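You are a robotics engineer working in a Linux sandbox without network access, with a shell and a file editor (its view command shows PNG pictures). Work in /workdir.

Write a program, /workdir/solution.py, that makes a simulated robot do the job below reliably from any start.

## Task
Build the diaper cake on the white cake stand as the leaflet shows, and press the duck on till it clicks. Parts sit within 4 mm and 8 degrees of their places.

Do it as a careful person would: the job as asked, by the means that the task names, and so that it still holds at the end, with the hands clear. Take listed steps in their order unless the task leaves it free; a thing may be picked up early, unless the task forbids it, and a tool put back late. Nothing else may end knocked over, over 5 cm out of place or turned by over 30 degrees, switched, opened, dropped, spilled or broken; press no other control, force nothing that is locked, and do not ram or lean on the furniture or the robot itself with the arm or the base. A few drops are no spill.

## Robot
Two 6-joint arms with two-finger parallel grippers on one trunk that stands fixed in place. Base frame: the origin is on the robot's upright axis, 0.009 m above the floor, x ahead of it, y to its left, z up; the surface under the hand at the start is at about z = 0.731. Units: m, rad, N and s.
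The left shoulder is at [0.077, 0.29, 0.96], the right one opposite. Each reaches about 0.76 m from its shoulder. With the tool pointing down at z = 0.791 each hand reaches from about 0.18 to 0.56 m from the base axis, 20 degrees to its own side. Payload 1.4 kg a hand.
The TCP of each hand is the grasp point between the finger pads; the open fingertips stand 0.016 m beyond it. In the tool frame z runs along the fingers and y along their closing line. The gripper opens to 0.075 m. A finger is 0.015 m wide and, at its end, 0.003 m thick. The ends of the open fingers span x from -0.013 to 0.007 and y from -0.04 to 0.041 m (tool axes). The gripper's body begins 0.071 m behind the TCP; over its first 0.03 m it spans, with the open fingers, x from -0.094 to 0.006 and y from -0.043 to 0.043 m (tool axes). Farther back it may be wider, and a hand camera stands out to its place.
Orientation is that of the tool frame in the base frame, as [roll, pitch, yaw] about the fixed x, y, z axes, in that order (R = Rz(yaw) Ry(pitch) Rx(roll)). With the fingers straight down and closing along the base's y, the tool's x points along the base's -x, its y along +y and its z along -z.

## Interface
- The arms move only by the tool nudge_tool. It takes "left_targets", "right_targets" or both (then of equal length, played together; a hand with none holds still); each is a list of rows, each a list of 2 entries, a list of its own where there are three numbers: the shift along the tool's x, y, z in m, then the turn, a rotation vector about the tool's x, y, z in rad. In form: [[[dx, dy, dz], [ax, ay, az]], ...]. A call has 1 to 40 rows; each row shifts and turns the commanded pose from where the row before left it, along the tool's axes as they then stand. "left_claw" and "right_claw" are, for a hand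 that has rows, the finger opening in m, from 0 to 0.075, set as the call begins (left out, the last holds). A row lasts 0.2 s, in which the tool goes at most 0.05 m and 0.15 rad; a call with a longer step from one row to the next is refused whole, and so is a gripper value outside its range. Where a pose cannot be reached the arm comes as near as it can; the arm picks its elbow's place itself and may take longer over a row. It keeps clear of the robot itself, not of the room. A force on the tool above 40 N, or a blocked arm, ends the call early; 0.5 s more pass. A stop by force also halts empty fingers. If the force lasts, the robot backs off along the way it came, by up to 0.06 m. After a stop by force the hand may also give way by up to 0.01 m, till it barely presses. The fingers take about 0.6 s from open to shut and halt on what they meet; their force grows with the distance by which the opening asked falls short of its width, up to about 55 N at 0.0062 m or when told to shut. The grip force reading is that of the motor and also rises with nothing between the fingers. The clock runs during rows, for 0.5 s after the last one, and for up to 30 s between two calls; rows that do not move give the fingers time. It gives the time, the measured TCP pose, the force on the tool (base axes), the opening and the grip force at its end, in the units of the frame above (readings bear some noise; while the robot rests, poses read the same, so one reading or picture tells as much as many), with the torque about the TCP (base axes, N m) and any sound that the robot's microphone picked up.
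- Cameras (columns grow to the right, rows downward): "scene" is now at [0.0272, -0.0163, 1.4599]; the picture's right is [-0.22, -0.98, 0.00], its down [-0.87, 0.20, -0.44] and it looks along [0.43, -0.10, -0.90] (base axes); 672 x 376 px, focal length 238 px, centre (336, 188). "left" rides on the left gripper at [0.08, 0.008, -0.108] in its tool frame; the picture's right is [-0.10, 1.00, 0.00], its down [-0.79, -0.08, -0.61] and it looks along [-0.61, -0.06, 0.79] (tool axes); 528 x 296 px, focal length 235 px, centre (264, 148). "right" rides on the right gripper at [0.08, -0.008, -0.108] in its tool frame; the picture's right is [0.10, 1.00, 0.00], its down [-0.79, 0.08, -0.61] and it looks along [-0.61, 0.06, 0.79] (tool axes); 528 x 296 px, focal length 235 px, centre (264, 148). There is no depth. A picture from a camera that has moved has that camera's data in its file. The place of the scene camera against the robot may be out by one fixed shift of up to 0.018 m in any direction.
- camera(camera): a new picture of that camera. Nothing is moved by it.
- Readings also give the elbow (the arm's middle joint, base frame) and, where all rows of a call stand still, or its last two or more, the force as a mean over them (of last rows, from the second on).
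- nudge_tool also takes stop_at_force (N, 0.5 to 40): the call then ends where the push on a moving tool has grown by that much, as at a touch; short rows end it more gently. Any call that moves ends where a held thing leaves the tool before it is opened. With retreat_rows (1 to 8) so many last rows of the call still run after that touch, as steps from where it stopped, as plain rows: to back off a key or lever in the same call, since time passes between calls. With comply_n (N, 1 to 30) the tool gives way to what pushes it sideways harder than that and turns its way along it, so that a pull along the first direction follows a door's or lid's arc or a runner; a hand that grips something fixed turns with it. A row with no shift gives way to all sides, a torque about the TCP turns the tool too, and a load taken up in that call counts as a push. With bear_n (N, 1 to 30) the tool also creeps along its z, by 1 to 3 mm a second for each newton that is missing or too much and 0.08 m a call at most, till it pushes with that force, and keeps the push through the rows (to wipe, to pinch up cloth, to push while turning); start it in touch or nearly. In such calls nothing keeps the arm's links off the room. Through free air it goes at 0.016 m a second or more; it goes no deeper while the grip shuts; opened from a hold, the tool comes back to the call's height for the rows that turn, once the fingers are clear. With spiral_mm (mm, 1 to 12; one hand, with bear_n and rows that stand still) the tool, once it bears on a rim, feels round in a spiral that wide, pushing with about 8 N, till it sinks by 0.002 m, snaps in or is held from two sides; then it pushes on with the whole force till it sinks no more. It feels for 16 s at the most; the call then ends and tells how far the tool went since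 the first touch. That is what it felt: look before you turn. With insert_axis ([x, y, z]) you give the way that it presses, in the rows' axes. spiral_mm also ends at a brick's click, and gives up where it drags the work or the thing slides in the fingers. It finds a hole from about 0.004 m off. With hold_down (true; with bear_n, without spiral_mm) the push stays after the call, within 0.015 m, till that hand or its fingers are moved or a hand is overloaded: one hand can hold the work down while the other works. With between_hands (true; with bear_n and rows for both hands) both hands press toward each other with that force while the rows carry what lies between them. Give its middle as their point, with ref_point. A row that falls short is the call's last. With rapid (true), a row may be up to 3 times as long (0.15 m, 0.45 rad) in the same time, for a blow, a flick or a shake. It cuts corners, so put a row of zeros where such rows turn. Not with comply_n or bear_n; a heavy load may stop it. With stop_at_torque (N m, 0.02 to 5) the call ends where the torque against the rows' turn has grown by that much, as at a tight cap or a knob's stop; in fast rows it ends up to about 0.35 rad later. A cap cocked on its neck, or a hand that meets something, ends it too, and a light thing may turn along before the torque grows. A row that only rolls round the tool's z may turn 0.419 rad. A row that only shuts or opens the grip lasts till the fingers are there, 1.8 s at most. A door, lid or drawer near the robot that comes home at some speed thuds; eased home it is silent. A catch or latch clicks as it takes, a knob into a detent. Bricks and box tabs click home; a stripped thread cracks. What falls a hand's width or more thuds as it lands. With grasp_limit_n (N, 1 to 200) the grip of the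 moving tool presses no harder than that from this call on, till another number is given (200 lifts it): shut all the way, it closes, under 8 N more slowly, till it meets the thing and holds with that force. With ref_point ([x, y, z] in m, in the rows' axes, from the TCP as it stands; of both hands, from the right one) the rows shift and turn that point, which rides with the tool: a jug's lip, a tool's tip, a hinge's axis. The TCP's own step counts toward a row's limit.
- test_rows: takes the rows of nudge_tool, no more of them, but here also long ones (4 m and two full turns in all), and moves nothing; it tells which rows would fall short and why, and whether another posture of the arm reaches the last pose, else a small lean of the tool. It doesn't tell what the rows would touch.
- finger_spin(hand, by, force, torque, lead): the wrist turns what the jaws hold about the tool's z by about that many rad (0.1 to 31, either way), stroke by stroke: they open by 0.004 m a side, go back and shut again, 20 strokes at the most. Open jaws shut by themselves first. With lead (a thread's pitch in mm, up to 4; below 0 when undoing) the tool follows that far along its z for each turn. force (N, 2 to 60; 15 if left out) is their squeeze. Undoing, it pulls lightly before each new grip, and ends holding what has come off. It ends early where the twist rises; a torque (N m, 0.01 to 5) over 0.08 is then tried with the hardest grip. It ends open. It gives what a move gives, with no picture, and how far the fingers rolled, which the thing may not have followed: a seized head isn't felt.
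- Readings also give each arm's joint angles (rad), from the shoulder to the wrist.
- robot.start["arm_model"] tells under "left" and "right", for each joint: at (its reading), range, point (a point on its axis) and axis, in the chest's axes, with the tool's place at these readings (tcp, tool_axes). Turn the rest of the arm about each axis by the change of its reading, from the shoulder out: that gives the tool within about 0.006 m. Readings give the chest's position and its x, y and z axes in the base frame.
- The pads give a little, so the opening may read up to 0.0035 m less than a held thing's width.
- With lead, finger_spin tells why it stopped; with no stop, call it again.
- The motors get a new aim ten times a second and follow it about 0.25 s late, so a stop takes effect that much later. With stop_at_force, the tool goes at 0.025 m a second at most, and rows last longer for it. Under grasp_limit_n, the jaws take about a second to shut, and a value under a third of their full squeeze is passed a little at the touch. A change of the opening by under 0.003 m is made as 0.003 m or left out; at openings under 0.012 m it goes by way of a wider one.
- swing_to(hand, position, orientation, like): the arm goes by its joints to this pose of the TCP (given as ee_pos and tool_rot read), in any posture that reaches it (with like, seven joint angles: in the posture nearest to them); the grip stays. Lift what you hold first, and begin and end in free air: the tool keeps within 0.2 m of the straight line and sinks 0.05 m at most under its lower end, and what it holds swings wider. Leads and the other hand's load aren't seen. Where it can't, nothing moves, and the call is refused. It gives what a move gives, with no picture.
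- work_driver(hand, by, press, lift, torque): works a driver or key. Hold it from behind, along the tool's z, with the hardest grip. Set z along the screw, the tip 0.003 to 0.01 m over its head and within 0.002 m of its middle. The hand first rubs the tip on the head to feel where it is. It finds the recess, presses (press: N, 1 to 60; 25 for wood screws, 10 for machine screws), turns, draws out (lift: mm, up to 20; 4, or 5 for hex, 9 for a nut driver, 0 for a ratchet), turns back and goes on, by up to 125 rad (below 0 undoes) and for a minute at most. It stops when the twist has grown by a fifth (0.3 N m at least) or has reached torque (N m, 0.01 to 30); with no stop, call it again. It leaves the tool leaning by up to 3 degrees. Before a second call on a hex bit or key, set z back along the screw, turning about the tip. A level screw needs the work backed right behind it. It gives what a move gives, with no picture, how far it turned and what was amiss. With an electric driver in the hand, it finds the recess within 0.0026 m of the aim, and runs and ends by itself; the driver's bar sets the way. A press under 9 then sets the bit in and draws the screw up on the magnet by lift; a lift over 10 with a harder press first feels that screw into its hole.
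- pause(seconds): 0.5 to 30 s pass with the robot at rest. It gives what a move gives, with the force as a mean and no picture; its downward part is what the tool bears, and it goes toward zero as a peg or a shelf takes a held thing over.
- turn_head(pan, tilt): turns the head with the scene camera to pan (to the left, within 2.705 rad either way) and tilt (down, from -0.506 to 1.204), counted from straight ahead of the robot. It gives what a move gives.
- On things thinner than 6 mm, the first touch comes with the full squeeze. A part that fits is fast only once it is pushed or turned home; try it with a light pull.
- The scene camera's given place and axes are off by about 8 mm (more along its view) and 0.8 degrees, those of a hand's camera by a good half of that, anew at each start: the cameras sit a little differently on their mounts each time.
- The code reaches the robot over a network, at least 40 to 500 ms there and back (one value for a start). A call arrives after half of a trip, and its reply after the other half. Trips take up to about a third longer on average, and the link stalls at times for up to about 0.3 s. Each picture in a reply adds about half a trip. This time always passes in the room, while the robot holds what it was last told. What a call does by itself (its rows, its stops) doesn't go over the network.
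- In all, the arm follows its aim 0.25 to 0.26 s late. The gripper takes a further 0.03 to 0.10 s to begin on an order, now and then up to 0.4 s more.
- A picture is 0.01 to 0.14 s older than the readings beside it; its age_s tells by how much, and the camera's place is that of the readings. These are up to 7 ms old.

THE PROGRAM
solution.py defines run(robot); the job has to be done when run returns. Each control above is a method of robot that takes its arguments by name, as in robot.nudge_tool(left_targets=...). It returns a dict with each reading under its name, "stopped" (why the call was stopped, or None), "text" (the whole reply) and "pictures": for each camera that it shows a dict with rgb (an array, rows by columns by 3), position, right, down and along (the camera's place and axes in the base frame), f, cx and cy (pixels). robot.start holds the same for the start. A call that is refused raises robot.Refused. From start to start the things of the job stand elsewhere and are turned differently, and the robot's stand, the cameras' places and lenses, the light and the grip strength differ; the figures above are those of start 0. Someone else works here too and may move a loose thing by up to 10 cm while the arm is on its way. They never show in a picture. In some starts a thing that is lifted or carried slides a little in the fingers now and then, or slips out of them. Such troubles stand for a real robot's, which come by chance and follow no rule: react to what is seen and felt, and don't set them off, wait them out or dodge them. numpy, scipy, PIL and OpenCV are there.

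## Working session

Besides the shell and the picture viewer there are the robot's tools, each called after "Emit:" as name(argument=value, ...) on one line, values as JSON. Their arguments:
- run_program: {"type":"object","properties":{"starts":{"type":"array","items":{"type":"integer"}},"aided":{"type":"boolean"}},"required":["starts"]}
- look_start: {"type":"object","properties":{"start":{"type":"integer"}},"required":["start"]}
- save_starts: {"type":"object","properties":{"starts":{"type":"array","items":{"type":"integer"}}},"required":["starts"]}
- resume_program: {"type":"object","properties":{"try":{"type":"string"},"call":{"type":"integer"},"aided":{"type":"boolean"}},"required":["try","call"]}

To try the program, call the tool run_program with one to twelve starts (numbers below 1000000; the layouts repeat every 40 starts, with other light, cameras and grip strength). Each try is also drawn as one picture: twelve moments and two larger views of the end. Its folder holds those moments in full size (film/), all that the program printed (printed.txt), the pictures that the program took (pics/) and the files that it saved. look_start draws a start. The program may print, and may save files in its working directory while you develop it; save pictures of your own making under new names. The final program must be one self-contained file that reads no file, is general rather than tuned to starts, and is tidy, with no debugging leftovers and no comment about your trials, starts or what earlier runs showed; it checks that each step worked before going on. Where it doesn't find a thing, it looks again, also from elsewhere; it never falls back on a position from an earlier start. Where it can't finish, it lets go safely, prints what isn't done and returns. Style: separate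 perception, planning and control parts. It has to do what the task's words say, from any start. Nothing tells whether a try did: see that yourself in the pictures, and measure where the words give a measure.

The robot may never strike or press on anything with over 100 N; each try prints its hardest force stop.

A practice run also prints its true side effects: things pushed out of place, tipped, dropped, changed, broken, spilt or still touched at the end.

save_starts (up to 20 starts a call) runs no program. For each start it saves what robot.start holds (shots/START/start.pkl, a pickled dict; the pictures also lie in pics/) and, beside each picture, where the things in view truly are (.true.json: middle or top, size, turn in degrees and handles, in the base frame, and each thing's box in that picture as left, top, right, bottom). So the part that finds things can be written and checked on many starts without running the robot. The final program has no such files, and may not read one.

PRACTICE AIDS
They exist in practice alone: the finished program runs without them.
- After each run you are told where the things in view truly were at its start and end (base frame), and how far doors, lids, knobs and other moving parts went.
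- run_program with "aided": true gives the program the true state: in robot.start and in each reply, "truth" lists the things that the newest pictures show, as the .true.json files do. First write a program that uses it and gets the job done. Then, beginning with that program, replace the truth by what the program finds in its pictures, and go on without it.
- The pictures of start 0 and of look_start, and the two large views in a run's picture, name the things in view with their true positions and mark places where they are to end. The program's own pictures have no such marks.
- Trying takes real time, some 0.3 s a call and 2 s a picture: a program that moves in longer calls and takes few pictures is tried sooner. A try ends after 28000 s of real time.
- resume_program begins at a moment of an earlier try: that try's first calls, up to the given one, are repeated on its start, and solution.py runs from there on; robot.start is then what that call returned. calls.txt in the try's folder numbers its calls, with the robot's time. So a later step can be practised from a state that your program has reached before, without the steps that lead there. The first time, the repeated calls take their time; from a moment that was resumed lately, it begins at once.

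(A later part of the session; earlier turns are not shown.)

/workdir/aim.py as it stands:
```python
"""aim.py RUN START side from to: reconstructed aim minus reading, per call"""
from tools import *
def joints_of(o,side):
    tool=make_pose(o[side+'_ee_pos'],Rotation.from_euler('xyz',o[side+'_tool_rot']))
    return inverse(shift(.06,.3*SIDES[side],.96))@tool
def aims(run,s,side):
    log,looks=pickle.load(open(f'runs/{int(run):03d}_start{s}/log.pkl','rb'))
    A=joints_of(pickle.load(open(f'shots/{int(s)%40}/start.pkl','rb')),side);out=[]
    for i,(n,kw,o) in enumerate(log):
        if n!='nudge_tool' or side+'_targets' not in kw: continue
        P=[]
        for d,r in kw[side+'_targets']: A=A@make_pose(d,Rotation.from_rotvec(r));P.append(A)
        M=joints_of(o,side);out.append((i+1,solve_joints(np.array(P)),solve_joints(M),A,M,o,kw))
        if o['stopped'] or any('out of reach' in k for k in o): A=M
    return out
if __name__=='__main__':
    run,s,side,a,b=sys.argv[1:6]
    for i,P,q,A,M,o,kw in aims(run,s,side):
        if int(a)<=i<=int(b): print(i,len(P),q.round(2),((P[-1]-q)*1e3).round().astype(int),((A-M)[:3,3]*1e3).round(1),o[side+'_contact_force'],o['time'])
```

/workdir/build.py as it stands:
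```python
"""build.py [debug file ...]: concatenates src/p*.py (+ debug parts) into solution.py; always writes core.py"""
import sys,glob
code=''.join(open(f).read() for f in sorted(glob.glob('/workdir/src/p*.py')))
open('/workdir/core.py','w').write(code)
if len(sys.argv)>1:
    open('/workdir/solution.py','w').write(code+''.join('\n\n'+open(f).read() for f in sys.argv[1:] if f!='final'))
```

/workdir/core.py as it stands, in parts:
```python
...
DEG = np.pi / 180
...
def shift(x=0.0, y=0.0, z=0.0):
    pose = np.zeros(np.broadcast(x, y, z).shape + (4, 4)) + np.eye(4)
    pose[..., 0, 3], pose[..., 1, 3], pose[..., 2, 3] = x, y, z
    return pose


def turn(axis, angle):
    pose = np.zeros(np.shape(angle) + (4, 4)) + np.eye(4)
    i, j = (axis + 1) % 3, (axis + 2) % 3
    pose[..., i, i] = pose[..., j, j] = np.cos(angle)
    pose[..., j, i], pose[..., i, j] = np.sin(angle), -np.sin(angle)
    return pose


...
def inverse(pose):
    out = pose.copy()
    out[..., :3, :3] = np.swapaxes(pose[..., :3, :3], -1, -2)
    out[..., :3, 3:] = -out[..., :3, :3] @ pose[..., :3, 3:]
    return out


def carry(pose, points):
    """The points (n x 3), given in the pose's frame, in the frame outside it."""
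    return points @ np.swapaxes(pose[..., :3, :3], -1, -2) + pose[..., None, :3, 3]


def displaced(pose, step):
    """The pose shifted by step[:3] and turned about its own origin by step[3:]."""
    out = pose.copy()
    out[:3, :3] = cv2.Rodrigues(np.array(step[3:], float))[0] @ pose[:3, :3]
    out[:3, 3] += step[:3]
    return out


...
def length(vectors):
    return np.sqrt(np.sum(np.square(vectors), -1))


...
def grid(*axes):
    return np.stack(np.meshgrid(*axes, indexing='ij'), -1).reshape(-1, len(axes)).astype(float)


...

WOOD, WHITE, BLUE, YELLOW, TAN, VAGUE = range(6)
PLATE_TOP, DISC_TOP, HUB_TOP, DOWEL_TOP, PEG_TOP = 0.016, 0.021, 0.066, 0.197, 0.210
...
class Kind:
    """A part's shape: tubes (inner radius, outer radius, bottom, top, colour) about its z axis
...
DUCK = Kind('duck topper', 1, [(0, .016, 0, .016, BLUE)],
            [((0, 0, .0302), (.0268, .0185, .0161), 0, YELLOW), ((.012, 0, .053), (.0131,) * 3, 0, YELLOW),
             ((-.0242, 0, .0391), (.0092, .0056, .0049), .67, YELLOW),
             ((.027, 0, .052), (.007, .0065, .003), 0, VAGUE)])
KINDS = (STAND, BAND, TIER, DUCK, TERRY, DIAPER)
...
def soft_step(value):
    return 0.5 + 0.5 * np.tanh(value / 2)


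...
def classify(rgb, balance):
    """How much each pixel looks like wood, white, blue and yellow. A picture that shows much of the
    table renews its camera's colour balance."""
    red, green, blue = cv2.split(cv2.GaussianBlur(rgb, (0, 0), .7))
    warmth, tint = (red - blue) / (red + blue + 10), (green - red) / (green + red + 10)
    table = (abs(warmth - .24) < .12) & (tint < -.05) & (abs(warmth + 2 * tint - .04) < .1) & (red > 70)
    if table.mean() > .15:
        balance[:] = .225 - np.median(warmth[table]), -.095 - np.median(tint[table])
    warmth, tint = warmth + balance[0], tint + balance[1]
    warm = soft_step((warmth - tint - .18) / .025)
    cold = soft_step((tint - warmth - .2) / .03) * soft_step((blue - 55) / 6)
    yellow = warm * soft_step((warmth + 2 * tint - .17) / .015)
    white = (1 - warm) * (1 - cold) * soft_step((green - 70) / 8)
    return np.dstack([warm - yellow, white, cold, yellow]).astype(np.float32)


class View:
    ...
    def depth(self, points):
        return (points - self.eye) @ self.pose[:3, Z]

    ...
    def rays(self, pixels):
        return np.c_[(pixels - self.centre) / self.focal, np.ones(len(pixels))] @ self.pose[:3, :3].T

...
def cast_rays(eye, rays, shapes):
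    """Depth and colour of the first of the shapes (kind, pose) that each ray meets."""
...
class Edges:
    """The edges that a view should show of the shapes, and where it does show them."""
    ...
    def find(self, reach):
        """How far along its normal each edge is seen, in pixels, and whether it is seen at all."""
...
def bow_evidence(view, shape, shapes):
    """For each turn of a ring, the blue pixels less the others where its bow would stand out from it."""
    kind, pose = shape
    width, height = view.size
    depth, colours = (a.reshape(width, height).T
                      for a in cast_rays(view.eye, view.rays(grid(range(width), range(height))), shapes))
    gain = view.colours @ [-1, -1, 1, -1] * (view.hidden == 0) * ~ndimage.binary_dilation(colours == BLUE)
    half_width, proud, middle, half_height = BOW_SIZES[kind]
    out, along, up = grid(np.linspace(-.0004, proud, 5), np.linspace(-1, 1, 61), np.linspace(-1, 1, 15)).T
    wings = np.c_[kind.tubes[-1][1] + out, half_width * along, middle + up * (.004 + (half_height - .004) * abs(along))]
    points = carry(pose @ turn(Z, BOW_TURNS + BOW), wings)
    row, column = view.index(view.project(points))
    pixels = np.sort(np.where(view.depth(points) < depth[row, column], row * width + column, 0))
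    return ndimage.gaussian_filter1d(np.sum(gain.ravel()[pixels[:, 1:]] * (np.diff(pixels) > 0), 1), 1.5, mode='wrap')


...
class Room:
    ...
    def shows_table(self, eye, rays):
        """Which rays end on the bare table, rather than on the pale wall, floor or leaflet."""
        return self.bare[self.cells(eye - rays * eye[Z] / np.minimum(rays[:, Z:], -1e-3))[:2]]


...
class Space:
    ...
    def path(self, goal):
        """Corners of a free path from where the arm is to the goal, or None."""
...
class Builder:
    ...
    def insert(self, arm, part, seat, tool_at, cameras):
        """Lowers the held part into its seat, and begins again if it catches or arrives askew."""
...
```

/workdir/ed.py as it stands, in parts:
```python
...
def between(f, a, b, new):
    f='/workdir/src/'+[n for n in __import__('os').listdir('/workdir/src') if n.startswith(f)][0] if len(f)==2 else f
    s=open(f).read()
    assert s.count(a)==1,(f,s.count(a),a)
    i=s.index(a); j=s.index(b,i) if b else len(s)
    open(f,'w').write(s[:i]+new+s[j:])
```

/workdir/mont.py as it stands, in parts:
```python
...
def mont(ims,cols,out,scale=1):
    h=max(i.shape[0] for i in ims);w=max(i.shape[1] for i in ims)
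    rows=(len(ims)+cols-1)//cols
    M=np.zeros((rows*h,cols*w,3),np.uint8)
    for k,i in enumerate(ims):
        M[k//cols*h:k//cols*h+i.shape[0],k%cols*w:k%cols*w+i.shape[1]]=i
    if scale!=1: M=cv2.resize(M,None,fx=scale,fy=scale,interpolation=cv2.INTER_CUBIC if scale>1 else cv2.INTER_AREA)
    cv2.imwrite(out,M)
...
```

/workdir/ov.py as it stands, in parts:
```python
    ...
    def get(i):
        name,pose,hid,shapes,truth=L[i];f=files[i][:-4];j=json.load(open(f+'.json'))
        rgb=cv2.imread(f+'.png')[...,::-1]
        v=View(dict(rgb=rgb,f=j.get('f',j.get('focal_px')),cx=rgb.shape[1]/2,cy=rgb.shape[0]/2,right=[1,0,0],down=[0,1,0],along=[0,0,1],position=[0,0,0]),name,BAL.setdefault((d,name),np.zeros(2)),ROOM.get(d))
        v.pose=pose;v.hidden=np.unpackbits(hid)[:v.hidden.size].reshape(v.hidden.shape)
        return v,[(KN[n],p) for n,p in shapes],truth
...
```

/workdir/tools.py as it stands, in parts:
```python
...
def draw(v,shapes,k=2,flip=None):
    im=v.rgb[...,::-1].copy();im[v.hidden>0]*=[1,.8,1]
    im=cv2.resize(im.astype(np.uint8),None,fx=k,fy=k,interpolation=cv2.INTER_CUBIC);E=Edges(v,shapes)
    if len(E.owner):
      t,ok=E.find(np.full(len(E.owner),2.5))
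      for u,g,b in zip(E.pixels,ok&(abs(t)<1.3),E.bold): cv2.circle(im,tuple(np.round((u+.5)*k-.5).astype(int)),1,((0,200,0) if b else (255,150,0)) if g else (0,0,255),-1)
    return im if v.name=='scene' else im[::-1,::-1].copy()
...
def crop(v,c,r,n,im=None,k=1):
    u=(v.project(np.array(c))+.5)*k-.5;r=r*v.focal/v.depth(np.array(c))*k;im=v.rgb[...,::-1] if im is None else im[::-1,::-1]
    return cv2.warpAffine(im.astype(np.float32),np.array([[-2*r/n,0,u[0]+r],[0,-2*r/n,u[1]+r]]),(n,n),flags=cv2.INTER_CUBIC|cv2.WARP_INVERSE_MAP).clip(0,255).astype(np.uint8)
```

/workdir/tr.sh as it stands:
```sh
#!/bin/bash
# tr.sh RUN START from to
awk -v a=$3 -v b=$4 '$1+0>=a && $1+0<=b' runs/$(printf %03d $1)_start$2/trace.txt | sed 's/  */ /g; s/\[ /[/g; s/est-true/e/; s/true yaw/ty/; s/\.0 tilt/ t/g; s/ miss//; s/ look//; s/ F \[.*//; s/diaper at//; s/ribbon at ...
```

```bash
cd /workdir; python score.py 19; for s in 1 2 4 5 16 21 24 25; do echo "== $s"; grep -E "BOW|FAILED|!!" runs/019_start$s/trace.txt | sed 's/  */ /g; s/at \[[^]]*\]//; s/est-true \[[^]]*\]//; s/tilt [0-9.]*//g' | cut -c1-110 | uniq -f1 | head -14; done
```

```text
1 diapers [0.1 0.8 2.7 2.1 3.8 1.3 0.5] terry [] (by band's turn max 4.0) tilt 0 band 0.9/-1/-0° tier 320.8/-107/-95° duck 298.9/-216/-16° NO SNAP
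2 diapers [2.2 1.9 1.9 0.3 1.6 0.1 2.8] terry [1.6 1.3 0.2 1.3] (by band's turn max 3.9) tilt 0 band 1.1/0/-1° tier 0.3/0/-0° duck 0.8/0/1° snap
4 diapers [0.8 1.  0.6 1.5 0.8 0. ] terry [] (by band's turn max 3.0) tilt 0 band 0.6/-1/2° tier 251.3/-107/-142° duck 404.1/-216/44° NO SNAP
5 diapers [1.2 1.2 2.8 0.3 0.4 2.  2. ] terry [0.7 2.6 1.7 0.7] (by band's turn max 2.4) tilt 0 band 1.8/0/-0° tier 1.2/0/2° duck 0.7/0/2° snap
16 diapers [0.9 1.7 1.9 1.  0.9 1.1] terry [] (by band's turn max 2.8) tilt 0 band 1.0/0/1° tier 218.2/-106/-25° duck 413.4/-216/-88° NO SNAP
21 diapers [1.4 1.8 1.9 1.9 0.9 0.6 1. ] terry [1.1 0.7 0.3 1.9] (by band's turn max 2.8) tilt 0 band 0.2/0/1° tier 0.4/0/-3° duck 296.0/-215/-112° NO SNAP
24 diapers [2.5 0.8 0.9 0.9 2.1 1.1 2.7] terry [0.7 1.7 3.  3.2] (by band's turn max 3.5) tilt 0 band 1.8/0/1° tier 0.4/0/2° duck 0.5/0/-2° snap
25 diapers [0.6 0.7 1.8 0.6 0.7 0.4 1.6] terry [1.  2.6 2.  1.7] (by band's turn max 2.5) tilt 0 band 0.2/0/0° tier 1.3/0/-3° duck 0.8/0/9° snap
== 1
26 BOW True ribbon  yaw -91   true yaw -90.0 
48 BOW True ribbon  yaw 61   true yaw 62.0 
90 BOW True ribbon  yaw 74   true yaw 75.0 
352 FAILED the diaper roll is not where it was let go
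388 FAILED the fingers did not get round the diaper roll
== 2
40 BOW True ribbon  yaw -36   true yaw -37.0 
66 BOW True ribbon  yaw 19   true yaw 19.0 
114 BOW True ribbon  yaw 69   true yaw 69.0 
381 BOW True cake t  yaw -120   true yaw -120.0 
429 BOW True cake t  yaw 70   true yaw 70.0 
634 FAILED the duck has not clicked
651 !! {'heard': 'snap'}
== 4
32 BOW True ribbon  yaw 133   true yaw 134.0 
73 BOW True ribbon  yaw 143   true yaw 146.0 
298 FAILED no hand can bring the diaper roll to its place
== 5
26 BOW True ribbon  yaw 4   true yaw 5.0 
64 BOW True ribbon  yaw 70   true yaw 70.0 
322 BOW True cake t  yaw 156   true yaw 159.0 
348 BOW True cake t  yaw 159   true yaw 160.0 
392 BOW True cake t  yaw 71   true yaw 72.0 
536 FAILED the duck topper cannot be set down as it is held
596 !! {'heard': 'snap'}
== 16
28 BOW True ribbon  yaw -152   true yaw -153.0 
73 BOW True ribbon  yaw 90   true yaw 89.0 
288 FAILED no hand can bring the diaper roll to its place
== 21
33 BOW True ribbon  yaw 7   true yaw 9.0 
55 BOW True ribbon  yaw -59   true yaw -59.0 
95 BOW True ribbon  yaw -109   true yaw -107.0 
398 BOW False cake t  yaw 61   true yaw 59.0 
423 BOW True cake t  yaw 152   true yaw 154.0 
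484 BOW True cake t  yaw -113   true yaw -111.0 
750 FAILED no hand can bring the duck topper to its place
== 24
33 BOW True ribbon  yaw -94   true yaw -95.0 
52 BOW True ribbon  yaw -140   true yaw -140.0 
99 BOW True ribbon  yaw 69   true yaw 67.0 
438 BOW True cake t  yaw 178   true yaw 177.0 
466 BOW True cake t  yaw -179   true yaw 178.0 
496 BOW True cake t  yaw 158   true yaw 158.0 
555 BOW True cake t  yaw 71   true yaw 70.0 
732 FAILED the terry roll does not go down into its place
885 !! {'heard': 'snap'}
== 25
28 BOW True ribbon  yaw -80   true yaw -79.0 
67 BOW True ribbon  yaw 134   true yaw 135.0 
241 FAILED the diaper roll does not go down into its place
431 BOW False cake t  yaw -89   true yaw -86.0 
462 BOW True cake t  yaw -22   true yaw -22.0 
501 BOW True cake t  yaw 129   true yaw 131.0 
705 !! {'heard': 'snap'}
```

```bash
cd /workdir && ./tr.sh 19 25 640 712 | grep -v glide | tail -32; echo; ./tr.sh 19 2 612 640
```

```text
643 left all 422 0.97 part 95 0.99  [-31.7 1.5 153.9] yaw 19 tilt 1.7 e [-0.7 -0.5 -0.1] ty 12 t 2
644 right all 424 0.80 part 27 0.93  [-31.5 1.5 153.9] yaw 19 tilt 1.7 e [-0.5 -0.5 -0.1] ty 12 t 2
645 grip (np.float64(0.066),) 0.0664 0.1
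648 left all 368 0.98 part 63 1.00  [-30. 1.7 152.1] yaw 19 tilt 0.0 e [0. -0.3 0.1] ty 13 t 0
649 right all 519 0.81 part 35 0.83  [-29.8 1.9 152.1] yaw 19 tilt 0.0 e [0.2 -0.1 0.1] ty 13 t 0
649 RELEASED misfit 0.45  [-29.8 1.9 152.1] yaw 19 tilt 0.0 e [0.2 -0.1 0.1] ty 13 t 0
649 PICK right duck topper [484. -303. 17.] pitch 8 q [-0.1 0.9 1.4 0.9 -0.1 0.7] t=1168 cpu=90
652 scene all 467 0.94 part 54 0.96  [-97.1 -430.7 16.9] yaw 46 tilt 105.9 e [-3.1 -0.7 0.9] ty 45 t 107
653 right all 132 1.00 part 132 1.00  [-97.4 -430.5 16.9] yaw 45 tilt 105.9 e [-3.4 -0.5 0.9] ty 45 t 107
657 settle [-0.5 -0.1 -0.8]
658 settle [-1. -0.6 0.8]
659 grip (0, 20) 0.0522 16.2
661 right all 119 1.00 part 119 1.00  [-98.4 -432.8 43.5] yaw 47 tilt 107.9 e [-4.4 -1.8 -0.5] ty 47 t 108
661 PLACE cake [0. 0. 200.2] yaw 134
665 scene all 289 0.97 part 9 1.00  [-2.1 2. 254.8] yaw 134 tilt 1.8 e [-0.1 -1. 0.8] ty 137 t 2
666 right all 159 0.91 part 81 0.96  [-1.4 2.5 254.1] yaw 134 tilt 2.4 e [0.6 -0.5 0.1] ty 137 t 2
667 left all 411 0.95 part 31 0.81  [-1.6 2.5 254.1] yaw 134 tilt 2.4 e [0.4 -0.5 0.1] ty 137 t 2
669 right all 145 1.00 part 57 1.00  [-0.5 1.4 251. ] yaw 134 tilt 0.2 e [0.5 -0.6 -0. ] ty 136 t 1
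670 left all 406 0.97 part 28 0.96  [-2.6 1.2 250.7] yaw 130 tilt 2.0 e [-1.6 -0.8 -0.3] ty 136 t 1
673 settle [0.7 -0.1 -0.1]
682 right all 147 0.96 part 34 0.91  [-0.6 3.6 234.7] yaw 134 tilt 1.4 e [-0.6 -0.4 -1.3] ty 141 t 6
683 left all 388 0.96 part 27 0.93  [-0.8 3.7 234.9] yaw 134 tilt 1.5 e [-0.8 -0.3 -1.1] ty 141 t 6
684 grip (np.float64(0.09),) 0.075 0.0
687 right all 169 0.97 part 120 1.00  [-0.2 -0.1 233.2] yaw 139 tilt 0.0 e [0.8 -1.1 0.2] ty 143 t 0
688 left all 420 0.95 part 57 0.93  [-0.4 -0.1 233.2] yaw 139 tilt 0.0 e [0.6 -1.1 0.2] ty 143 t 0
688 RELEASED misfit 0.56  [-0.4 -0.1 233.2] yaw 139 tilt 0.0 e [0.6 -1.1 0.2] ty 143 t 0
691 grip (0,) 0.0 43.2
693 right all 80 1.00 part 80 1.00  [-0.4 0. 233.2] yaw 139 tilt 0.0 e [0.6 -1. 0.2] ty 143 t 0
694 left all 263 0.92 part 94 0.90  [-0.5 0.2 233.2] yaw 139 tilt 0.0 e [0.5 -0.8 0.2] ty 143 t 0
699 settle [0.1 0.1 1.9]
705 !! {'heard': 'snap'}

612 glide [0.8 1. 2.4] z 257
613 right all 168 0.99 part 137 0.99  [-0. 0.3 233.2] yaw 71 tilt 0.0 e [-0. -0.7 -0.8] ty 71 t 0
614 left all 237 0.93 part 68 0.91  [-0.1 0.3 233.2] yaw 71 tilt 0.0 e [-0.1 -0.7 -0.8] ty 71 t 0
614 RELEASED misfit 0.08  [-0.1 0.3 233.2] yaw 71 tilt 0.0 e [-0.1 -0.7 -0.8] ty 71 t 0
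617 grip (0,) 0.0 36.3
619 left all 89 1.00 part 89 1.00  [-0.1 0.3 233.2] yaw 70 tilt 0.0 e [-0.1 -0.7 -0.8] ty 71 t 0
620 right all 285 0.96 part 77 0.97  [-0.1 0.2 233.2] yaw 70 tilt 0.0 e [-0.1 -0.8 -0.8] ty 71 t 0
621 glide [-1.1 -1.8 -0.8] z 277
629 settle [0.6 -0.1 -1.8]
630 glide [0.1 1. 4.6] z 268
631 glide [-0.6 0.4 12. ] z 258
632 glide [2.3 -4.1 -7.3] z 305
633 left all 66 1.00 part 66 1.00  [-0.1 0.2 233.3] yaw 69 tilt 0.0 e [-0.1 -0.8 -0.7] ty 71 t 0
634 right all 295 0.94 part 83 0.96  [-0.1 0.2 233.2] yaw 70 tilt 0.0 e [-0.1 -0.8 -0.8] ty 71 t 0
634 FAILED the duck has not clicked
637 scene all 374 0.97 part 38 0.97  [-0.1 0.3 233.2] yaw 70 tilt 0.0 e [-0.1 -0.7 -0.8] ty 71 t 0
637 scene all 0 0.00 
639 grip (0,) 0.0 42.2
```

```bash
cd /workdir && cat ov.py zz.py | cut -c1-260
```

```text
"""ov.py RUN START cols k idx...: overlays of logged looks"""
from tools import *
import json,glob
BAL={};ROOM={}
def load(run,s):
    d=glob.glob(f'runs/{int(run):03d}_start{s}')[0];log,looks=pickle.load(open(d+'/log.pkl','rb'));L={}
    for i,name,pose,hid,shapes,truth in looks: L[i]=(name,pose,hid,shapes,truth)
    files=dict(zip([i+1 for i,l in enumerate(log) if l[0]=='camera'][::-1],sorted(glob.glob(d+'/pics/*.png'),key=lambda f:int(f.split('/')[-1].split('_')[0]))[::-1]))
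    def get(i):
        name,pose,hid,shapes,truth=L[i];f=files[i][:-4];j=json.load(open(f+'.json'))
        rgb=cv2.imread(f+'.png')[...,::-1]
        v=View(dict(rgb=rgb,f=j.get('f',j.get('focal_px')),cx=rgb.shape[1]/2,cy=rgb.shape[0]/2,right=[1,0,0],down=[0,1,0],along=[0,0,1],position=[0,0,0]),name,BAL.setdefault((d,name),np.zeros(2)),ROOM.get(d))
        v.pose=pose;v.hidden=np.unpackbits(hid)[:v.hidden.size].reshape(v.hidden.shape)
        return v,[(KN[n],p) for n,p in shapes],truth
    for i in sorted(L)[4::-1]: v,sh,_=get(i)
    ROOM[d]=Room(v);ROOM[d].map_clutter(sh)
    return get,L,log
if __name__=='__main__':
    get,L,log=load(*sys.argv[1:3]);ims=[]
    for i in map(int,sys.argv[5:]):
        v,sh,T=get(i);im=draw(v,sh,float(sys.argv[4]));cv2.putText(im,str(i),(5,20),0,.6,(0,0,255),2);ims.append(im)
    mont.mont(ims,int(sys.argv[3]),'v/a.png')
"""zz.py RUN START idx,x,y,z,r ...: crops round world points, with overlay"""
from ov import *
ims=[]
for a in sys.argv[1:]:
    run,s,i,x,y,z,r=map(float,a.split(','));get,L,log=load(run,int(s));v,sh,T=get(int(i))
    for im,k in ((None,1),(draw(v,sh,4),4)):
        if im is not None and v.name=='scene': im=im[::-1,::-1]
        c=crop(v,(x,y,z),r,300,im,k);ims.append(c[::-1,::-1].copy() if v.name=='scene' else c)
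mont.mont(ims,4,'v/a.png')
```

```bash
cd /workdir && cat > zd.py <<'E'
"""zd.py kind r run,start,idx ...: crops round the (last) part of a kind, with overlay"""
from ov import *
import functools
load=functools.lru_cache(None)(load)
ims=[];K=globals()[sys.argv[1]];r=float(sys.argv[2])
for a in sys.argv[3:]:
    run,s,i=map(int,a.split(','));get,L,log=load(run,s);v,sh,T=get(i);c=([p for k,p in sh if k is K][-1]@[0,0,K.height/2,1])[:3]
    for im,k in ((None,1),(draw(v,sh,4),4)):
        if im is not None and v.name=='scene': im=im[::-1,::-1]
        o=crop(v,c,r,260,im,k);ims.append(o[::-1,::-1].copy() if v.name=='scene' else o)
mont.mont(ims,4,'v/a.png')
E
python zd.py DUCK .055 19,25,683 19,25,687 19,25,693 19,25,694 19,2,619 19,2,620
```

```text
(no output)
```

View /workdir/v/a.png

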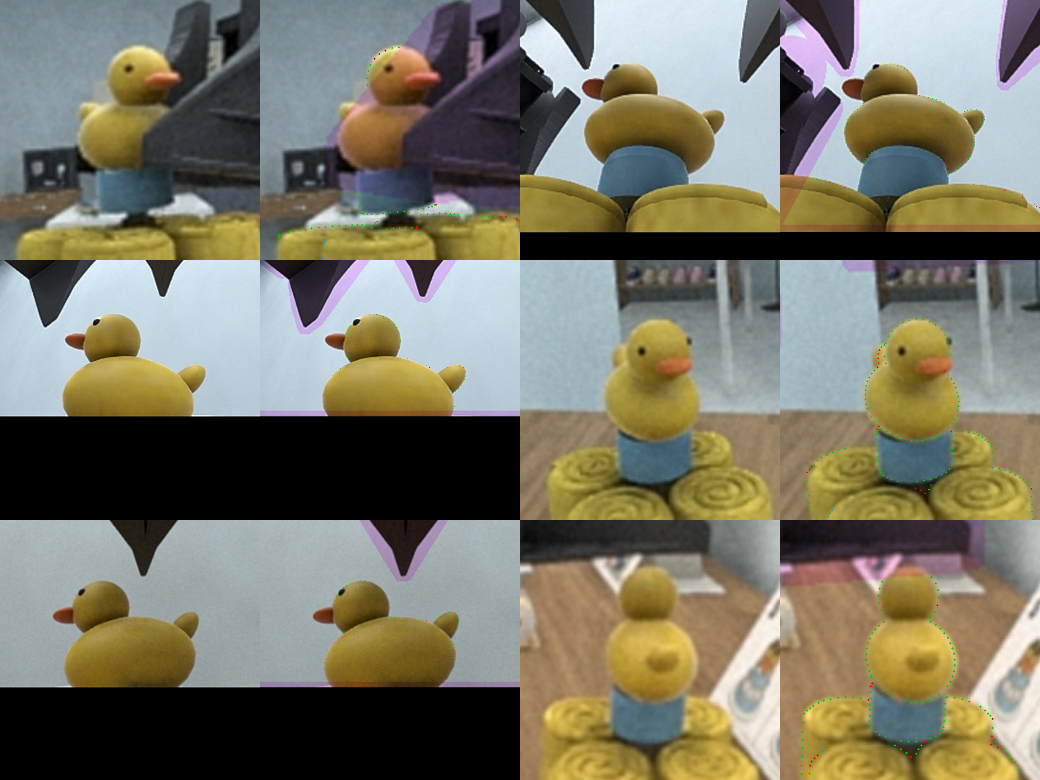

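```bash
cd /workdir && cat > duckdata.py <<'E'
from ov import *
def duckviews(runs):
    out=[]
    for run,s in runs:
        get,L,log=load(run,s);last=None
        for i in sorted(L):
            name,pose,hid,shapes,truth=L[i];P=[p for n,p in shapes if n=='duck topper']
            t=[t for t in truth if t['name']=='duck topper']
            if P and t and name!='scene' and P[0][2,3]>.15 and length(P[0][:3,3]-pose[:3,3])<.4:
                v,sh,T=get(i);out.append((run,s,i,v,sh,P[0],t[0]))
    return out
RUNS=[(17,0),(17,7),(19,2),(19,5),(19,24),(19,25)]
E
cat > t_last.py <<'E'
from duckdata import *
R={}
for run,s,i,v,sh,P,t in duckviews(RUNS):
    h,w=v.hidden.shape;rays=v.rays(grid(range(w),range(h)));c=cast_rays(v.eye,rays,sh)[1];c[(c==WOOD)&~v.room.shows_table(v.eye,rays)]=WHITE;c=c.reshape(w,h).T
    d=cast_rays(v.eye,rays,[(DUCK,P)])[1].reshape(w,h).T
    r,g,b=cv2.split(cv2.GaussianBlur(v.rgb,(0,0),.7));tint=(g-r)/(g+r+10)
    m=ndimage.binary_erosion((d==VAGUE)&(c==VAGUE)&(v.hidden==0));wd=ndimage.binary_erosion((c==WOOD)&(v.hidden==0),iterations=3)
    a=R.setdefault((run,s,v.name),[[],[]]);a[0]+=list(tint[m]);a[1]+=list(tint[wd])
for k,(a,b) in R.items(): print(k,len(a),np.percentile(a or [0],[10,50,90]),np.percentile(b or [0],[.1,1,50]))
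E
python t_last.py
```

```text
(17, 0, 'right') 197 [-0.33 -0.28 -0.18] [0. 0. 0.]
(17, 0, 'left') 51 [-0.32 -0.24 -0.14] [-0.1  -0.09 -0.08]
(17, 7, 'right') 645 [-0.35 -0.31 -0.19] [0. 0. 0.]
(17, 7, 'left') 104 [-0.29 -0.26 -0.23] [-0.12 -0.11 -0.1 ]
(19, 2, 'right') 309 [-0.35 -0.31 -0.17] [-0.14 -0.13 -0.11]
(19, 2, 'left') 563 [-0.34 -0.31 -0.16] [-0.12 -0.11 -0.09]
(19, 5, 'left') 403 [-0.36 -0.33 -0.19] [0. 0. 0.]
(19, 5, 'right') 0 [0. 0. 0.] [-0.2  -0.14 -0.12]
(19, 24, 'left') 365 [-0.36 -0.31 -0.16] [0. 0. 0.]
(19, 24, 'right') 0 [0. 0. 0.] [-0.15 -0.09 -0.08]
(19, 25, 'right') 359 [-0.33 -0.31 -0.2 ] [0. 0. 0.]
(19, 25, 'left') 52 [-0.26 -0.24 -0.19] [-0.09 -0.09 -0.07]
```

```bash
cd /workdir && cat > /tmp/ed6.py <<'E'
import sys; sys.path.insert(0,'/workdir'); from ed import *
sub('p0',"WOOD, WHITE, BLUE, YELLOW, TAN, VAGUE = range(6)","WOOD, WHITE, BLUE, YELLOW, ORANGE, TAN, VAGUE = range(7)")
sub('p0',"(.007, .0065, .003), 0, VAGUE)","(.007, .0065, .003), 0, ORANGE)")
sub('p1',"looks like wood, white, blue and yellow. A picture that shows much of the\n    table","looks like wood, white, blue, yellow and orange. A picture that shows much\n    of the table")
sub('p1',"    white = (1 - warm)","    orange = (warm - yellow) * soft_step((-.2 - tint) / .012)\n    white = (1 - warm)")
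sub('p1',"[warm - yellow, white, cold, yellow]","[warm - yellow - orange, white, cold, yellow, orange]")
sub('p1',"view.colours @ [-1, -1, 1, -1]","view.colours @ [-1, -1, 1, -1, -1]")
E
python /tmp/ed6.py && python build.py && cat > t_duck2.py <<'E'
from duckdata import *
D=[d for d in duckviews(RUNS) if d[6]['tilt']==0 and d[5][2,2]>.99995 and abs(d[5][2,3]-.2)<.002 and not (d[:2]==(17,0) and d[2]>640)];print(len(D))
def mk(p):
    p=p/1e3
    return Kind('duck topper',1,[(0,p[0],0,.016,BLUE)],[((p[1],0,p[2]),p[3:6],0,YELLOW),((p[6],0,p[7]),(p[8],)*3,0,YELLOW),((p[9],0,p[10]),p[11:14],p[14]*100,YELLOW),((p[15],0,p[16]),p[17:20],0,ORANGE)])
p0=np.array([16,0,30.2,26.8,18.5,16.1,12,53,13.1,-24.2,39.1,9.2,5.6,4.9,6.7,27,52,7,6.5,3.]);p=p0.copy()
poses=[shift(*d[5][:3,3])@turn(Z,d[6]['yaw']*DEG) for d in D];off=np.zeros((len(D),6));sg=np.array([.0007,.0007,.0007,.01,.01,.01])
for it in range(4):
    K=mk(p);obs=[]
    for d,P,o in zip(D,poses,off):
        v=d[3];sh=[(K,displaced(P,o*sg))]+[x for x in d[4] if x[0] is not DUCK];E=Edges(v,sh);t,ok=E.find(np.full(len(E.owner),5 if it<2 else 3));m=ok&E.bold&(E.owner==0)
        rays=v.rays(E.pixels[m]+t[m,None]*E.normals[m]);loc=carry(inverse(sh[0][1]),E.points[m])
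        which=np.argmin([abs(length(carry(inverse(f),loc)/h)-1) for f,h,_ in K.eggs],0);k=loc[:,2]>.0165
        obs.append((v.eye,rays[k],which[k],np.hypot(.0003,.3*E.depth[m][k]/v.focal)))
    def res(x):
        K=mk(x[:20]);R=[(x[:20]-p0)/1.5,x[20:]]
        for (eye,rays,which,sig),P,o in zip(obs,poses,x[20:].reshape(-1,6)):
            for j,(f,h,_) in enumerate(K.eggs):
                F=displaced(P,o*sg)@f;a=(eye-F[:3,3])@F[:3,:3]/h;b=rays[which==j]@F[:3,:3]/h
                u=a-b*((b@a)/np.sum(b*b,1))[:,None];n=length(u);R.append(n*(n-1)/length(u/h)/sig[which==j])
        return np.concatenate(R)
    s=least_squares(res,np.r_[p,off.ravel()],loss='soft_l1',max_nfev=8);p,off=s.x[:20],s.x[20:].reshape(-1,6);print(p,np.median(abs(s.fun)),len(s.fun))
print((off*sg).mean(0)*1e3,(off*sg).std(0)*1e3)
E
python t_duck2.py
```

```text
22
[ 16.    -0.08  29.73  26.55  18.28  15.87  11.87  52.59  12.93 -24.02  38.75   9.78   6.48   4.85   6.93  26.35  50.74   7.28   6.52   2.77] 0.3024870271311617 1881
[ 16.    -0.05  29.75  26.56  18.24  15.86  11.9   52.57  12.94 -23.82  38.6   10.     6.67   4.87   6.95  26.35  50.76   7.33   6.52   2.78] 0.31682986336927366 1892
[ 16.    -0.05  29.74  26.56  18.26  15.87  11.89  52.57  12.94 -23.88  38.67   9.92   6.66   4.87   6.93  26.44  50.76   7.23   6.47   2.78] 0.3012706783457103 1901
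[ 16.    -0.05  29.74  26.56  18.26  15.87  11.9   52.57  12.94 -23.86  38.63   9.95   6.67   4.87   6.95  26.4   50.75   7.27   6.48   2.78] 0.29964127438572696 1894
[-0.47 -0.15 -0.08  1.52 -0.24  1.96] [ 0.8   0.64  0.54  8.15  6.15 10.42]
```

```bash
cd /workdir && python - <<'E'
import sys; sys.path.insert(0,'/workdir'); from ed import *
between('p0',"            [((0, 0, .0302)","KINDS =","""            [((0, 0, .0298), (.0266, .0183, .0159), 0, YELLOW), ((.0119, 0, .0526), (.013,) * 3, 0, YELLOW),
             ((-.0239, 0, .0386), (.0099, .0067, .0049), .695, YELLOW),
             ((.0264, 0, .0508), (.0073, .0065, .0028), 0, ORANGE)])
""")
E
for s in 1 2 4 5 16 21 24 25; do echo -n "$s: "; awk '/PLACE cake/{c=1} /PLACE table/{c=0; printf "T "} /PICK/{for(i=1;i<NF;i++) if($i=="pitch") p=$(i+1)} /RELEASED/{if(c) printf "%s%s/%s@%s ", substr($5,1,2),$4,p,$1}' runs/019_start$s/trace.txt; echo; done; ./tr.sh 19 1 322 356 | grep -v "^3[0-9]* grip"
```

```text
1: T ri0.23/42@77 di0.38/68@127 di0.08/68@159 di0.64/45@199 di0.43/57@235 di0.25/57@268 di0.21/45@306 
2: T ri0.18/52@111 di0.36/68@149 di0.42/57@182 di0.23/57@214 di0.61/57@246 di0.31/57@278 di0.22/45@312 di0.24/57@378 ca0.22/30@420 te0.37/45@476 te0.19/45@508 te0.21/45@542 te0.32/45@585 du0.08/17@614 
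4: ri0.13/42@66 di0.32/68@109 di0.19/45@143 di0.21/45@177 di0.27/57@230 di0.41/57@263 di0.29/57@297 
5: ri0.05/42@61 di0.24/57@95 di0.29/45@130 di0.45/45@163 di0.17/68@198 di0.08/45@245 di0.19/45@279 di0.38/57@311 T ca0.21/30@386 te0.38/45@424 te0.14/30@455 te0.15/57@489 te0.13/57@524 T du0.14/17@581 
16: ri0.23/30@60 di0.59/68@106 di0.24/68@145 di0.12/45@178 di0.20/45@220 di0.40/45@255 di0.39/0@287 
21: T ri0.05/42@92 di0.34/68@150 di0.20/68@185 di0.03/45@226 di0.21/45@261 di0.41/45@311 di0.29/45@348 di0.39/57@383 T ca0.20/52@475 te0.27/45@523 te0.27/57@559 te0.67/45@604 te0.44/45@643 te0.55/45@686 
24: T ri0.26/42@87 di0.20/68@156 di0.26/57@191 di0.24/45@224 di0.44/57@256 di0.43/45@287 di4.86/45@330 di0.61/59@376 di0.43/57@424 T ca0.22/30@536 te0.24/45@588 te0.54/68@625 te0.27/45@670 T te0.62/30@782 te0.29/45@814 T du0.30/17@867 
25: ri0.19/42@64 di0.50/68@109 di0.23/68@144 di0.54/45@187 T di0.16/57@289 di0.24/45@326 di0.47/45@380 di0.22/57@412 T ca0.17/42@496 te0.46/45@550 te0.46/57@585 te0.46/57@616 te0.45/45@649 du0.56/8@688 
322 glide [-0.3 -1.1 -6.8] z 162
323 right all 180 0.99 part 71 0.99  [-21.3 45.4 114. ] yaw -26 tilt 3.5 e [0.7 1.4 1. ] ty -138 t 3
324 left all 822 0.82 part 50 0.14  [-21.5 45.3 113.9] yaw -26 tilt 3.7 e [0.5 1.3 0.9] ty -138 t 3
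328 settle [-0.4 -0.4 0.6]
329 glide [0.4 -1. -0.3] z 145
330 glide [0.8 -0.8 -1. ] z 127
331 glide [0.2 -1.5 0.1] z 117
332 glide [0.4 -1.3 -0.1] z 112
333 glide [1.1 -0.8 0.7] z 109
334 right all 124 0.96 part 35 0.97  [-19. 45.4 68.4] yaw -26 tilt 3.1 e [1. 0.4 0.4] ty -138 t 3
335 left all 697 0.86 part 39 0.18  [-19.2 45.5 68.4] yaw -26 tilt 3.1 e [0.8 0.5 0.4] ty -138 t 3
336 glide [0.2 -1.2 -2.9] z 162
337 right all 173 0.99 part 69 0.97  [-20.4 45.9 119.1] yaw -26 tilt 3.1 e [0.6 0.9 0.1] ty -138 t 2
338 left all 831 0.81 part 49 0.04  [-20.7 45.7 119.2] yaw -26 tilt 3.2 e [0.3 0.7 0.2] ty -138 t 2
340 settle [-0.6 0.3 -0.4]
341 glide [-0.4 0.1 -1.1] z 145
342 glide [-0.4 -0.5 -0.1] z 127
343 glide [0.7 -1.4 -0.5] z 117
344 glide [0.8 -1.5 -0.5] z 112
345 glide [1.3 -0.4 0.8] z 109
346 right all 111 0.99 part 37 1.00  [-19.3 45.9 68.9] yaw -26 tilt 2.9 e [0.7 0.9 -0.1] ty -138 t 2
347 left all 695 0.86 part 40 0.20  [-19.6 45.9 68.9] yaw -26 tilt 2.9 e [0.4 0.9 -0.1] ty -138 t 2
349 glide [1. 0.2 0.9] z 135
350 glide [1.6 0.2 1.5] z 160
351 right all 99 1.00 part 5 1.00  [-17.4 45.8 63.2] yaw -26 tilt 0.0 e [1.6 1.8 0.2] ty -138 t 0
352 left all 800 0.83 part 41 0.10  [-18.2 45.5 63.2] yaw -26 tilt 0.0 e [0.8 1.5 0.2] ty -138 t 0
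352 FAILED the diaper roll is not where it was let go
355 scene all 748 0.96 
355 scene all 0 0.00 
```

```bash
cd /workdir && python build.py && python zz.py 19,1,338,.55,.02,.12,.12 19,1,352,.55,.02,.1,.12 && ./tr.sh 19 24 316 332 | cut -c1-130; ./tr.sh 19 24 696 733 | grep -v glide | cut -c1-130
```

```text
318 settle [0.5 -0.7 0.7]
319 glide [-0.7 0.5 -0.5] z 131
320 glide [-1. 0.6 -0.6] z 113
321 glide [0.4 0.6 -0. ] z 103
322 glide [0.2 0.2 -0.7] z 98
323 glide [0.3 -0.6 1. ] z 95
324 left all 577 0.93 part 70 0.97  [-46.1 15.3 65.2] yaw 19 tilt 0.4 e [1.9 0.3 -0.8] ty -33 t 1
325 right all 708 0.80 part 50 0.12  [-46.6 15.4 65.3] yaw 19 tilt 0.1 e [1.4 0.4 -0.7] ty -33 t 1
326 grip (np.float64(0.066),) 0.0659 0.0
327 glide [1. -0.4 -1.2] z 121
328 glide [2.4 1.7 -0. ] z 147
329 left all 557 0.98 part 72 1.00  [-48.5 13.7 63.2] yaw 19 tilt 0.0 e [-0.5 -1.3 0.2] ty -33 t 0
330 right all 686 0.83 part 30 0.53  [-59. 4.5 56.2] yaw 19 tilt 2.6 e [-11. -10.5 -6.8] ty -33 t 0
330 RELEASED misfit 4.86  [-59. 4.5 56.2] yaw 19 tilt 2.6 e [-11. -10.5 -6.8] ty -33 t 0
330 PICK right diaper roll [493. 134. 56.] pitch 59 q [0.7 0.9 1.5 -0.3 -0.1 -0. ] t=680 cpu=76
698 settle [0.3 -2.3 -10.3]
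702 right all 120 0.92 part 116 0.91  [-17.4 28. 219.8] yaw 42 tilt 3.1 e [-14.4 -3. 1.8] ty 144 t 6
703 left all 368 0.89 part 108 0.78  [-8.6 56.3 222.2] yaw 40 tilt 7.4 e [-5.6 25.3 4.2] ty 144 t 6
707 settle [1.1 0.1 0.7]
710 right all 177 0.95 part 114 0.96  [-5.5 17.3 222.6] yaw 37 tilt 21.8 e [-1.5 -6.7 0.6] ty 146 t 27
711 left all 362 0.91 part 95 0.91  [-4.4 20. 222.2] yaw 36 tilt 23.9 e [-0.4 -4. 0.2] ty 146 t 27
719 settle [3.3 1.4 3.6]
722 right all 200 0.93 part 116 0.91  [-23.9 22.9 210.9] yaw 38 tilt 19.7 e [-1.9 -5.1 -0.1] ty 145 t 29
723 left all 352 0.95 part 86 0.97  [-21.1 31.1 211.3] yaw 39 tilt 29.1 e [0.9 3.1 0.3] ty 145 t 29
731 settle [8.1 9.7 49. ]
732 FAILED the terry roll does not go down into its place
```

View /workdir/v/a.png

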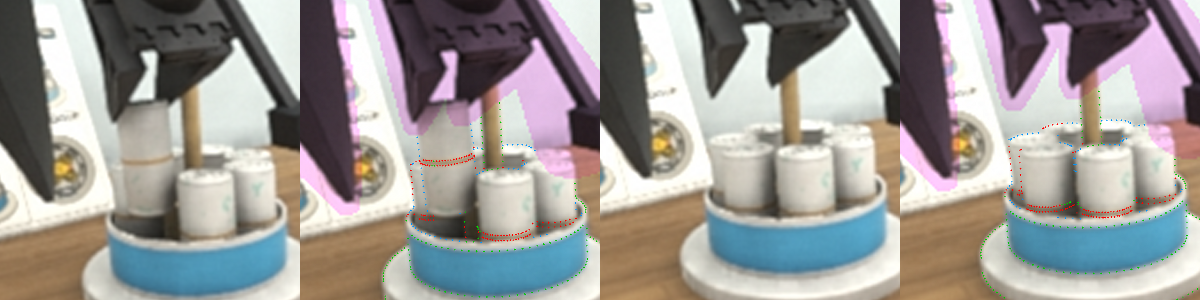

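```bash
cd /workdir && ./tr.sh 19 24 670 701 | grep -v "grip\|scene" | cut -c1-130|tail -19; python aim.py 19 24 right 686 702 | cut -c1-170; ./tr.sh 19 25 196 216 | cut -c1-120
```

```text
670 RELEASED misfit 0.27  [-28.1 -13.2 152.1] yaw 13 tilt 0.0 e [1.9 -0.2 0.1] ty -16 t 0
670 PICK right terry roll [653. -205. 42.] pitch 68 q [0.1 0.9 1.7 -0.6 0. -0. ] t=1236 cpu=106
674 right all 63 0.98 part 63 0.98  [101.5 -334.7 42.1] yaw -21 tilt 0.0 e [7.5 1.3 0.1] ty 79 t 0
675 glide [1.4 -0.7 4.2] z 111
676 settle [2.4 -0.2 3.6]
677 glide [-1.5 -0.9 -2.1] z 83
679 settle [0.5 -0.3 0.6]
681 glide [0.6 0.4 -3. ] z 114
682 right all 164 1.00 part 164 1.00  [102.1 -334.3 69.4] yaw -21 tilt 0.1 e [7.1 1.7 0.4] ty 79 t 0
682 PLACE cake [-11.1 28.9 110. ] yaw 111
686 right all 145 0.97 part 145 0.97  [-22.2 51.9 223.8] yaw 43 tilt 4.1 e [-6.2 -2.1 2.8] ty 144 t 4
687 left all 318 0.98 part 81 0.98  [-15.8 66. 224.3] yaw 42 tilt 7.5 e [0.2 12. 3.3] ty 144 t 4
688 glide [-2.6 4. -4.2] z 257
689 right all 236 0.82 part 152 0.83  [-21.7 32.4 207.7] yaw 43 tilt 2.1 e [4.3 12.4 -2.3] ty 145 t 0
690 left all 338 0.92 part 98 0.80  [-24.8 25.5 209.3] yaw 43 tilt 0.5 e [1.2 5.5 -0.7] ty 145 t 0
698 settle [0.3 -2.3 -10.3]
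699 glide [2.4 -1.4 4.5] z 243
700 glide [2.6 -1.5 5.7] z 225
701 glide [1.3 0.5 5. ] z 260
688 5 [ 0.62  0.93  0.85  0.33 -0.61 -0.31] [-18 -24  33 -29 -11   4] [ 5.4 -8.1  7. ] [5.5, 4.8, 0.4] 1251.9
691 5 [ 0.64  1.1   0.44  0.62 -0.56 -0.38] [-16 -15   7 -12  -5  -1] [ 7.4 -7.2  8.7] [5.3, 4.0, 0.0] 1254.4
692 5 [ 0.63  1.12  0.4   0.64 -0.56 -0.38] [-14 -27  46 -28  -4   2] [ 5.2 -6.6  3.4] [3.7, 3.9, 0.1] 1256.1
693 5 [ 0.63  1.1   0.42  0.62 -0.56 -0.38] [-14 -21  30 -20  -5   1] [ 5.5 -6.7  4.7] [-7.2, -4.8, -2.0] 1257.7
694 5 [ 0.63  1.11  0.46  0.6  -0.56 -0.38] [-12 -24   1   2  -1   3] [ 4.2 -6.3 14.5] [4.6, 3.0, -0.1] 1259.4
695 5 [ 0.63  1.1   0.42  0.64 -0.56 -0.39] [-12 -19  30 -25  -2   5] [ 5.5 -5.3  4.1] [-2.4, -1.5, 0.1] 1261.0
696 5 [ 0.63  1.09  0.47  0.6  -0.55 -0.38] [ -9  -8 -16  11  -5   0] [ 2.9 -4.4 10. ] [4.7, 3.9, 0.9] 1262.7
697 5 [ 0.63  1.11  0.44  0.63 -0.55 -0.38] [ -9 -14   5 -13  -8   2] [ 3.8 -3.   9.4] [-9.5, -6.6, -2.8] 1264.3
698 5 [ 0.63  1.12  0.44  0.63 -0.55 -0.39] [ -8 -26   2 -10 -10   5] [ 2.7 -2.6 17.8] [7.4, 5.7, 0.1] 1266.1
699 2 [ 0.63  1.06  0.58  0.51 -0.56 -0.38] [ -5 -19  11  -9  -6   4] [ 1.4 -2.3  9.2] [7.1, 5.3, 1.4] 1267.1
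700 7 [ 0.63  1.04  0.7   0.41 -0.56 -0.38] [ 2 -9 -1  7 -3  0] [-2.   0.6  5.5] [5.4, 3.6, 1.5] 1269.2
701 4 [ 0.64  1.09  0.45  0.6  -0.55 -0.38] [ -5  26 -39  17  -5   1] [ 2.8 -1.1 -3.2] [-4.6, -4.2, -1.2] 1270.6
196 glide [-3.4 1.5 -3.3] z 104
197 left all 733 0.96 part 137 0.99  [-165.7 -124.3 68.8] yaw -2 tilt 0.2 e [0.3 -1.3 -0.2] ty -141 t 0
197 PLACE cake [17.2 46.6 21. ] yaw 70
200 scene all 672 0.94 part 21 0.86  [22.9 66.3 124.7] yaw -30 tilt 0.5 e [-0.1 -0.7 0.7] ty -169 t 0
201 left all 607 0.95 part 83 0.99  [23.4 66.2 124.3] yaw -30 tilt 0.7 e [0.4 -0.8 0.3] ty -169 t 0
202 right all 317 0.94 part 45 0.80  [23.4 66.3 124.4] yaw -30 tilt 0.7 e [0.4 -0.7 0.4] ty -169 t 0
203 glide [-2.8 0.5 -9.4] z 149
204 left all 630 0.95 part 98 0.97  [13.8 47.4 107. ] yaw -30 tilt 1.2 e [-0.2 -0.6 0. ] ty -169 t 1
205 right all 308 0.95 part 51 0.84  [13.8 47.4 107.1] yaw -30 tilt 1.2 e [-0.2 -0.6 0.1] ty -169 t 1
206 settle [0.8 -0.1 0. ]
207 glide [-0.9 -0.6 -0.8] z 132
208 glide [0.1 -1.3 0.5] z 114
209 glide [-0.2 -1.3 -1.2] z 104
210 glide [-0.4 -0.8 0.8] z 99
211 glide [0.8 -1.1 3.2] z 96
212 left all 673 0.96 part 72 0.99  [18.5 45.1 67.5] yaw -31 tilt 0.6 e [0.5 -0.9 0.5] ty -170 t 0
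213 right all 246 0.96 part 5 0.60  [18.6 45. 67.5] yaw -31 tilt 0.6 e [0.6 -1. 0.5] ty -170 t 0
214 glide [0.2 -2.5 -0.8] z 149
215 left all 586 0.94 part 98 0.94  [17.8 44. 116.5] yaw -31 tilt 0.4 e [0.8 -1. 0.5] ty -169 t 0
216 right all 315 0.95 part 50 0.82  [17.7 44.2 116.6] yaw -31 tilt 0.4 e [0.7 -0.8 0.6] ty -169 t 0
```

```bash
cd /workdir && ./tr.sh 19 25 217 241 | grep -v " right all"| cut -c1-110; grep RELEASED runs/019_start25/trace.txt | sed 's/  */ /g' | cut -c1-120 | head -4; ./tr.sh 19 1 0 400 | grep RELEASED | cut -c1-110
```

```text
223 settle [-0.9 0.4 -1. ]
224 glide [1. -0.1 6.4] z 132
225 glide [0. -0. -0.2] z 149
226 left all 588 0.95 part 96 0.97  [17.4 46.7 116.8] yaw -30 tilt 0.2 e [0.4 -0.3 -0.2] ty -169 t 1
230 settle [-0.1 -1.1 0.2]
231 glide [1.6 -2.1 6.1] z 132
232 glide [-3.7 0.1 -3.8] z 149
233 left all 610 0.95 part 100 0.94  [12.9 46.7 113.2] yaw -30 tilt 1.1 e [-0.1 -0.3 0.2] ty -169 t 1
240 settle [-1.1 0.4 0.4]
241 glide [0.4 1.4 7.4] z 132
241 FAILED the diaper roll does not go down into its place
64 RELEASED misfit 0.19 ribbon at [-0.6 -0.5 38.8] yaw 134 tilt 0.0 est-true [-0.5 -0.4 -0.2] true yaw 135.0 tilt 0
109 RELEASED misfit 0.50 diaper at [48.9 16.8 63.2] yaw -41 tilt 0.0 est-true [-0.1 0.8 0.2] true yaw 115.0 tilt 0
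144 RELEASED misfit 0.23 diaper at [ 40.9 -27.9 63.2] yaw 37 tilt 0.0 est-true [-0.1 0.1 0.2] true yaw -140.0 tilt 0
187 RELEASED misfit 0.54 diaper at [ 2.7 -48.9 63.2] yaw 16 tilt 0.0 est-true [-0.3 -0.9 0.2] true yaw 42.0 tilt 0
46 RELEASED misfit 0.41  [-208.2 477.4 22.9] yaw 60 tilt 0.0 e [2.5 1. 0.9] ty 62 t 0
77 RELEASED misfit 0.23  [-0.7 0.6 38.9] yaw 76 tilt 0.0 e [0.2 -0.1 0.8] ty 75 t 0
127 RELEASED misfit 0.38  [49. 7.1 63.1] yaw -40 tilt 0.0 e [-0. 0.1 0.1] ty 123 t 0
159 RELEASED misfit 0.08  [37.6 -32.9 63.1] yaw 49 tilt 0.0 e [-0.4 -0.9 0.1] ty 150 t 0
199 RELEASED misfit 0.64  [-4.7 -48.7 63.2] yaw 17 tilt 0.0 e [-0.7 0.3 0.2] ty -153 t 0
235 RELEASED misfit 0.43  [22.9 45.3 63.1] yaw -28 tilt 0.0 e [-0.1 1.3 0.1] ty -144 t 0
268 RELEASED misfit 0.25  [-40. -28.4 63.2] yaw 26 tilt 0.0 e [-1. 0.6 0.2] ty -2 t 0
306 RELEASED misfit 0.21  [-47.4 13.6 63.2] yaw -25 tilt 0.0 e [-0.4 0.6 0.2] ty -174 t 0
```

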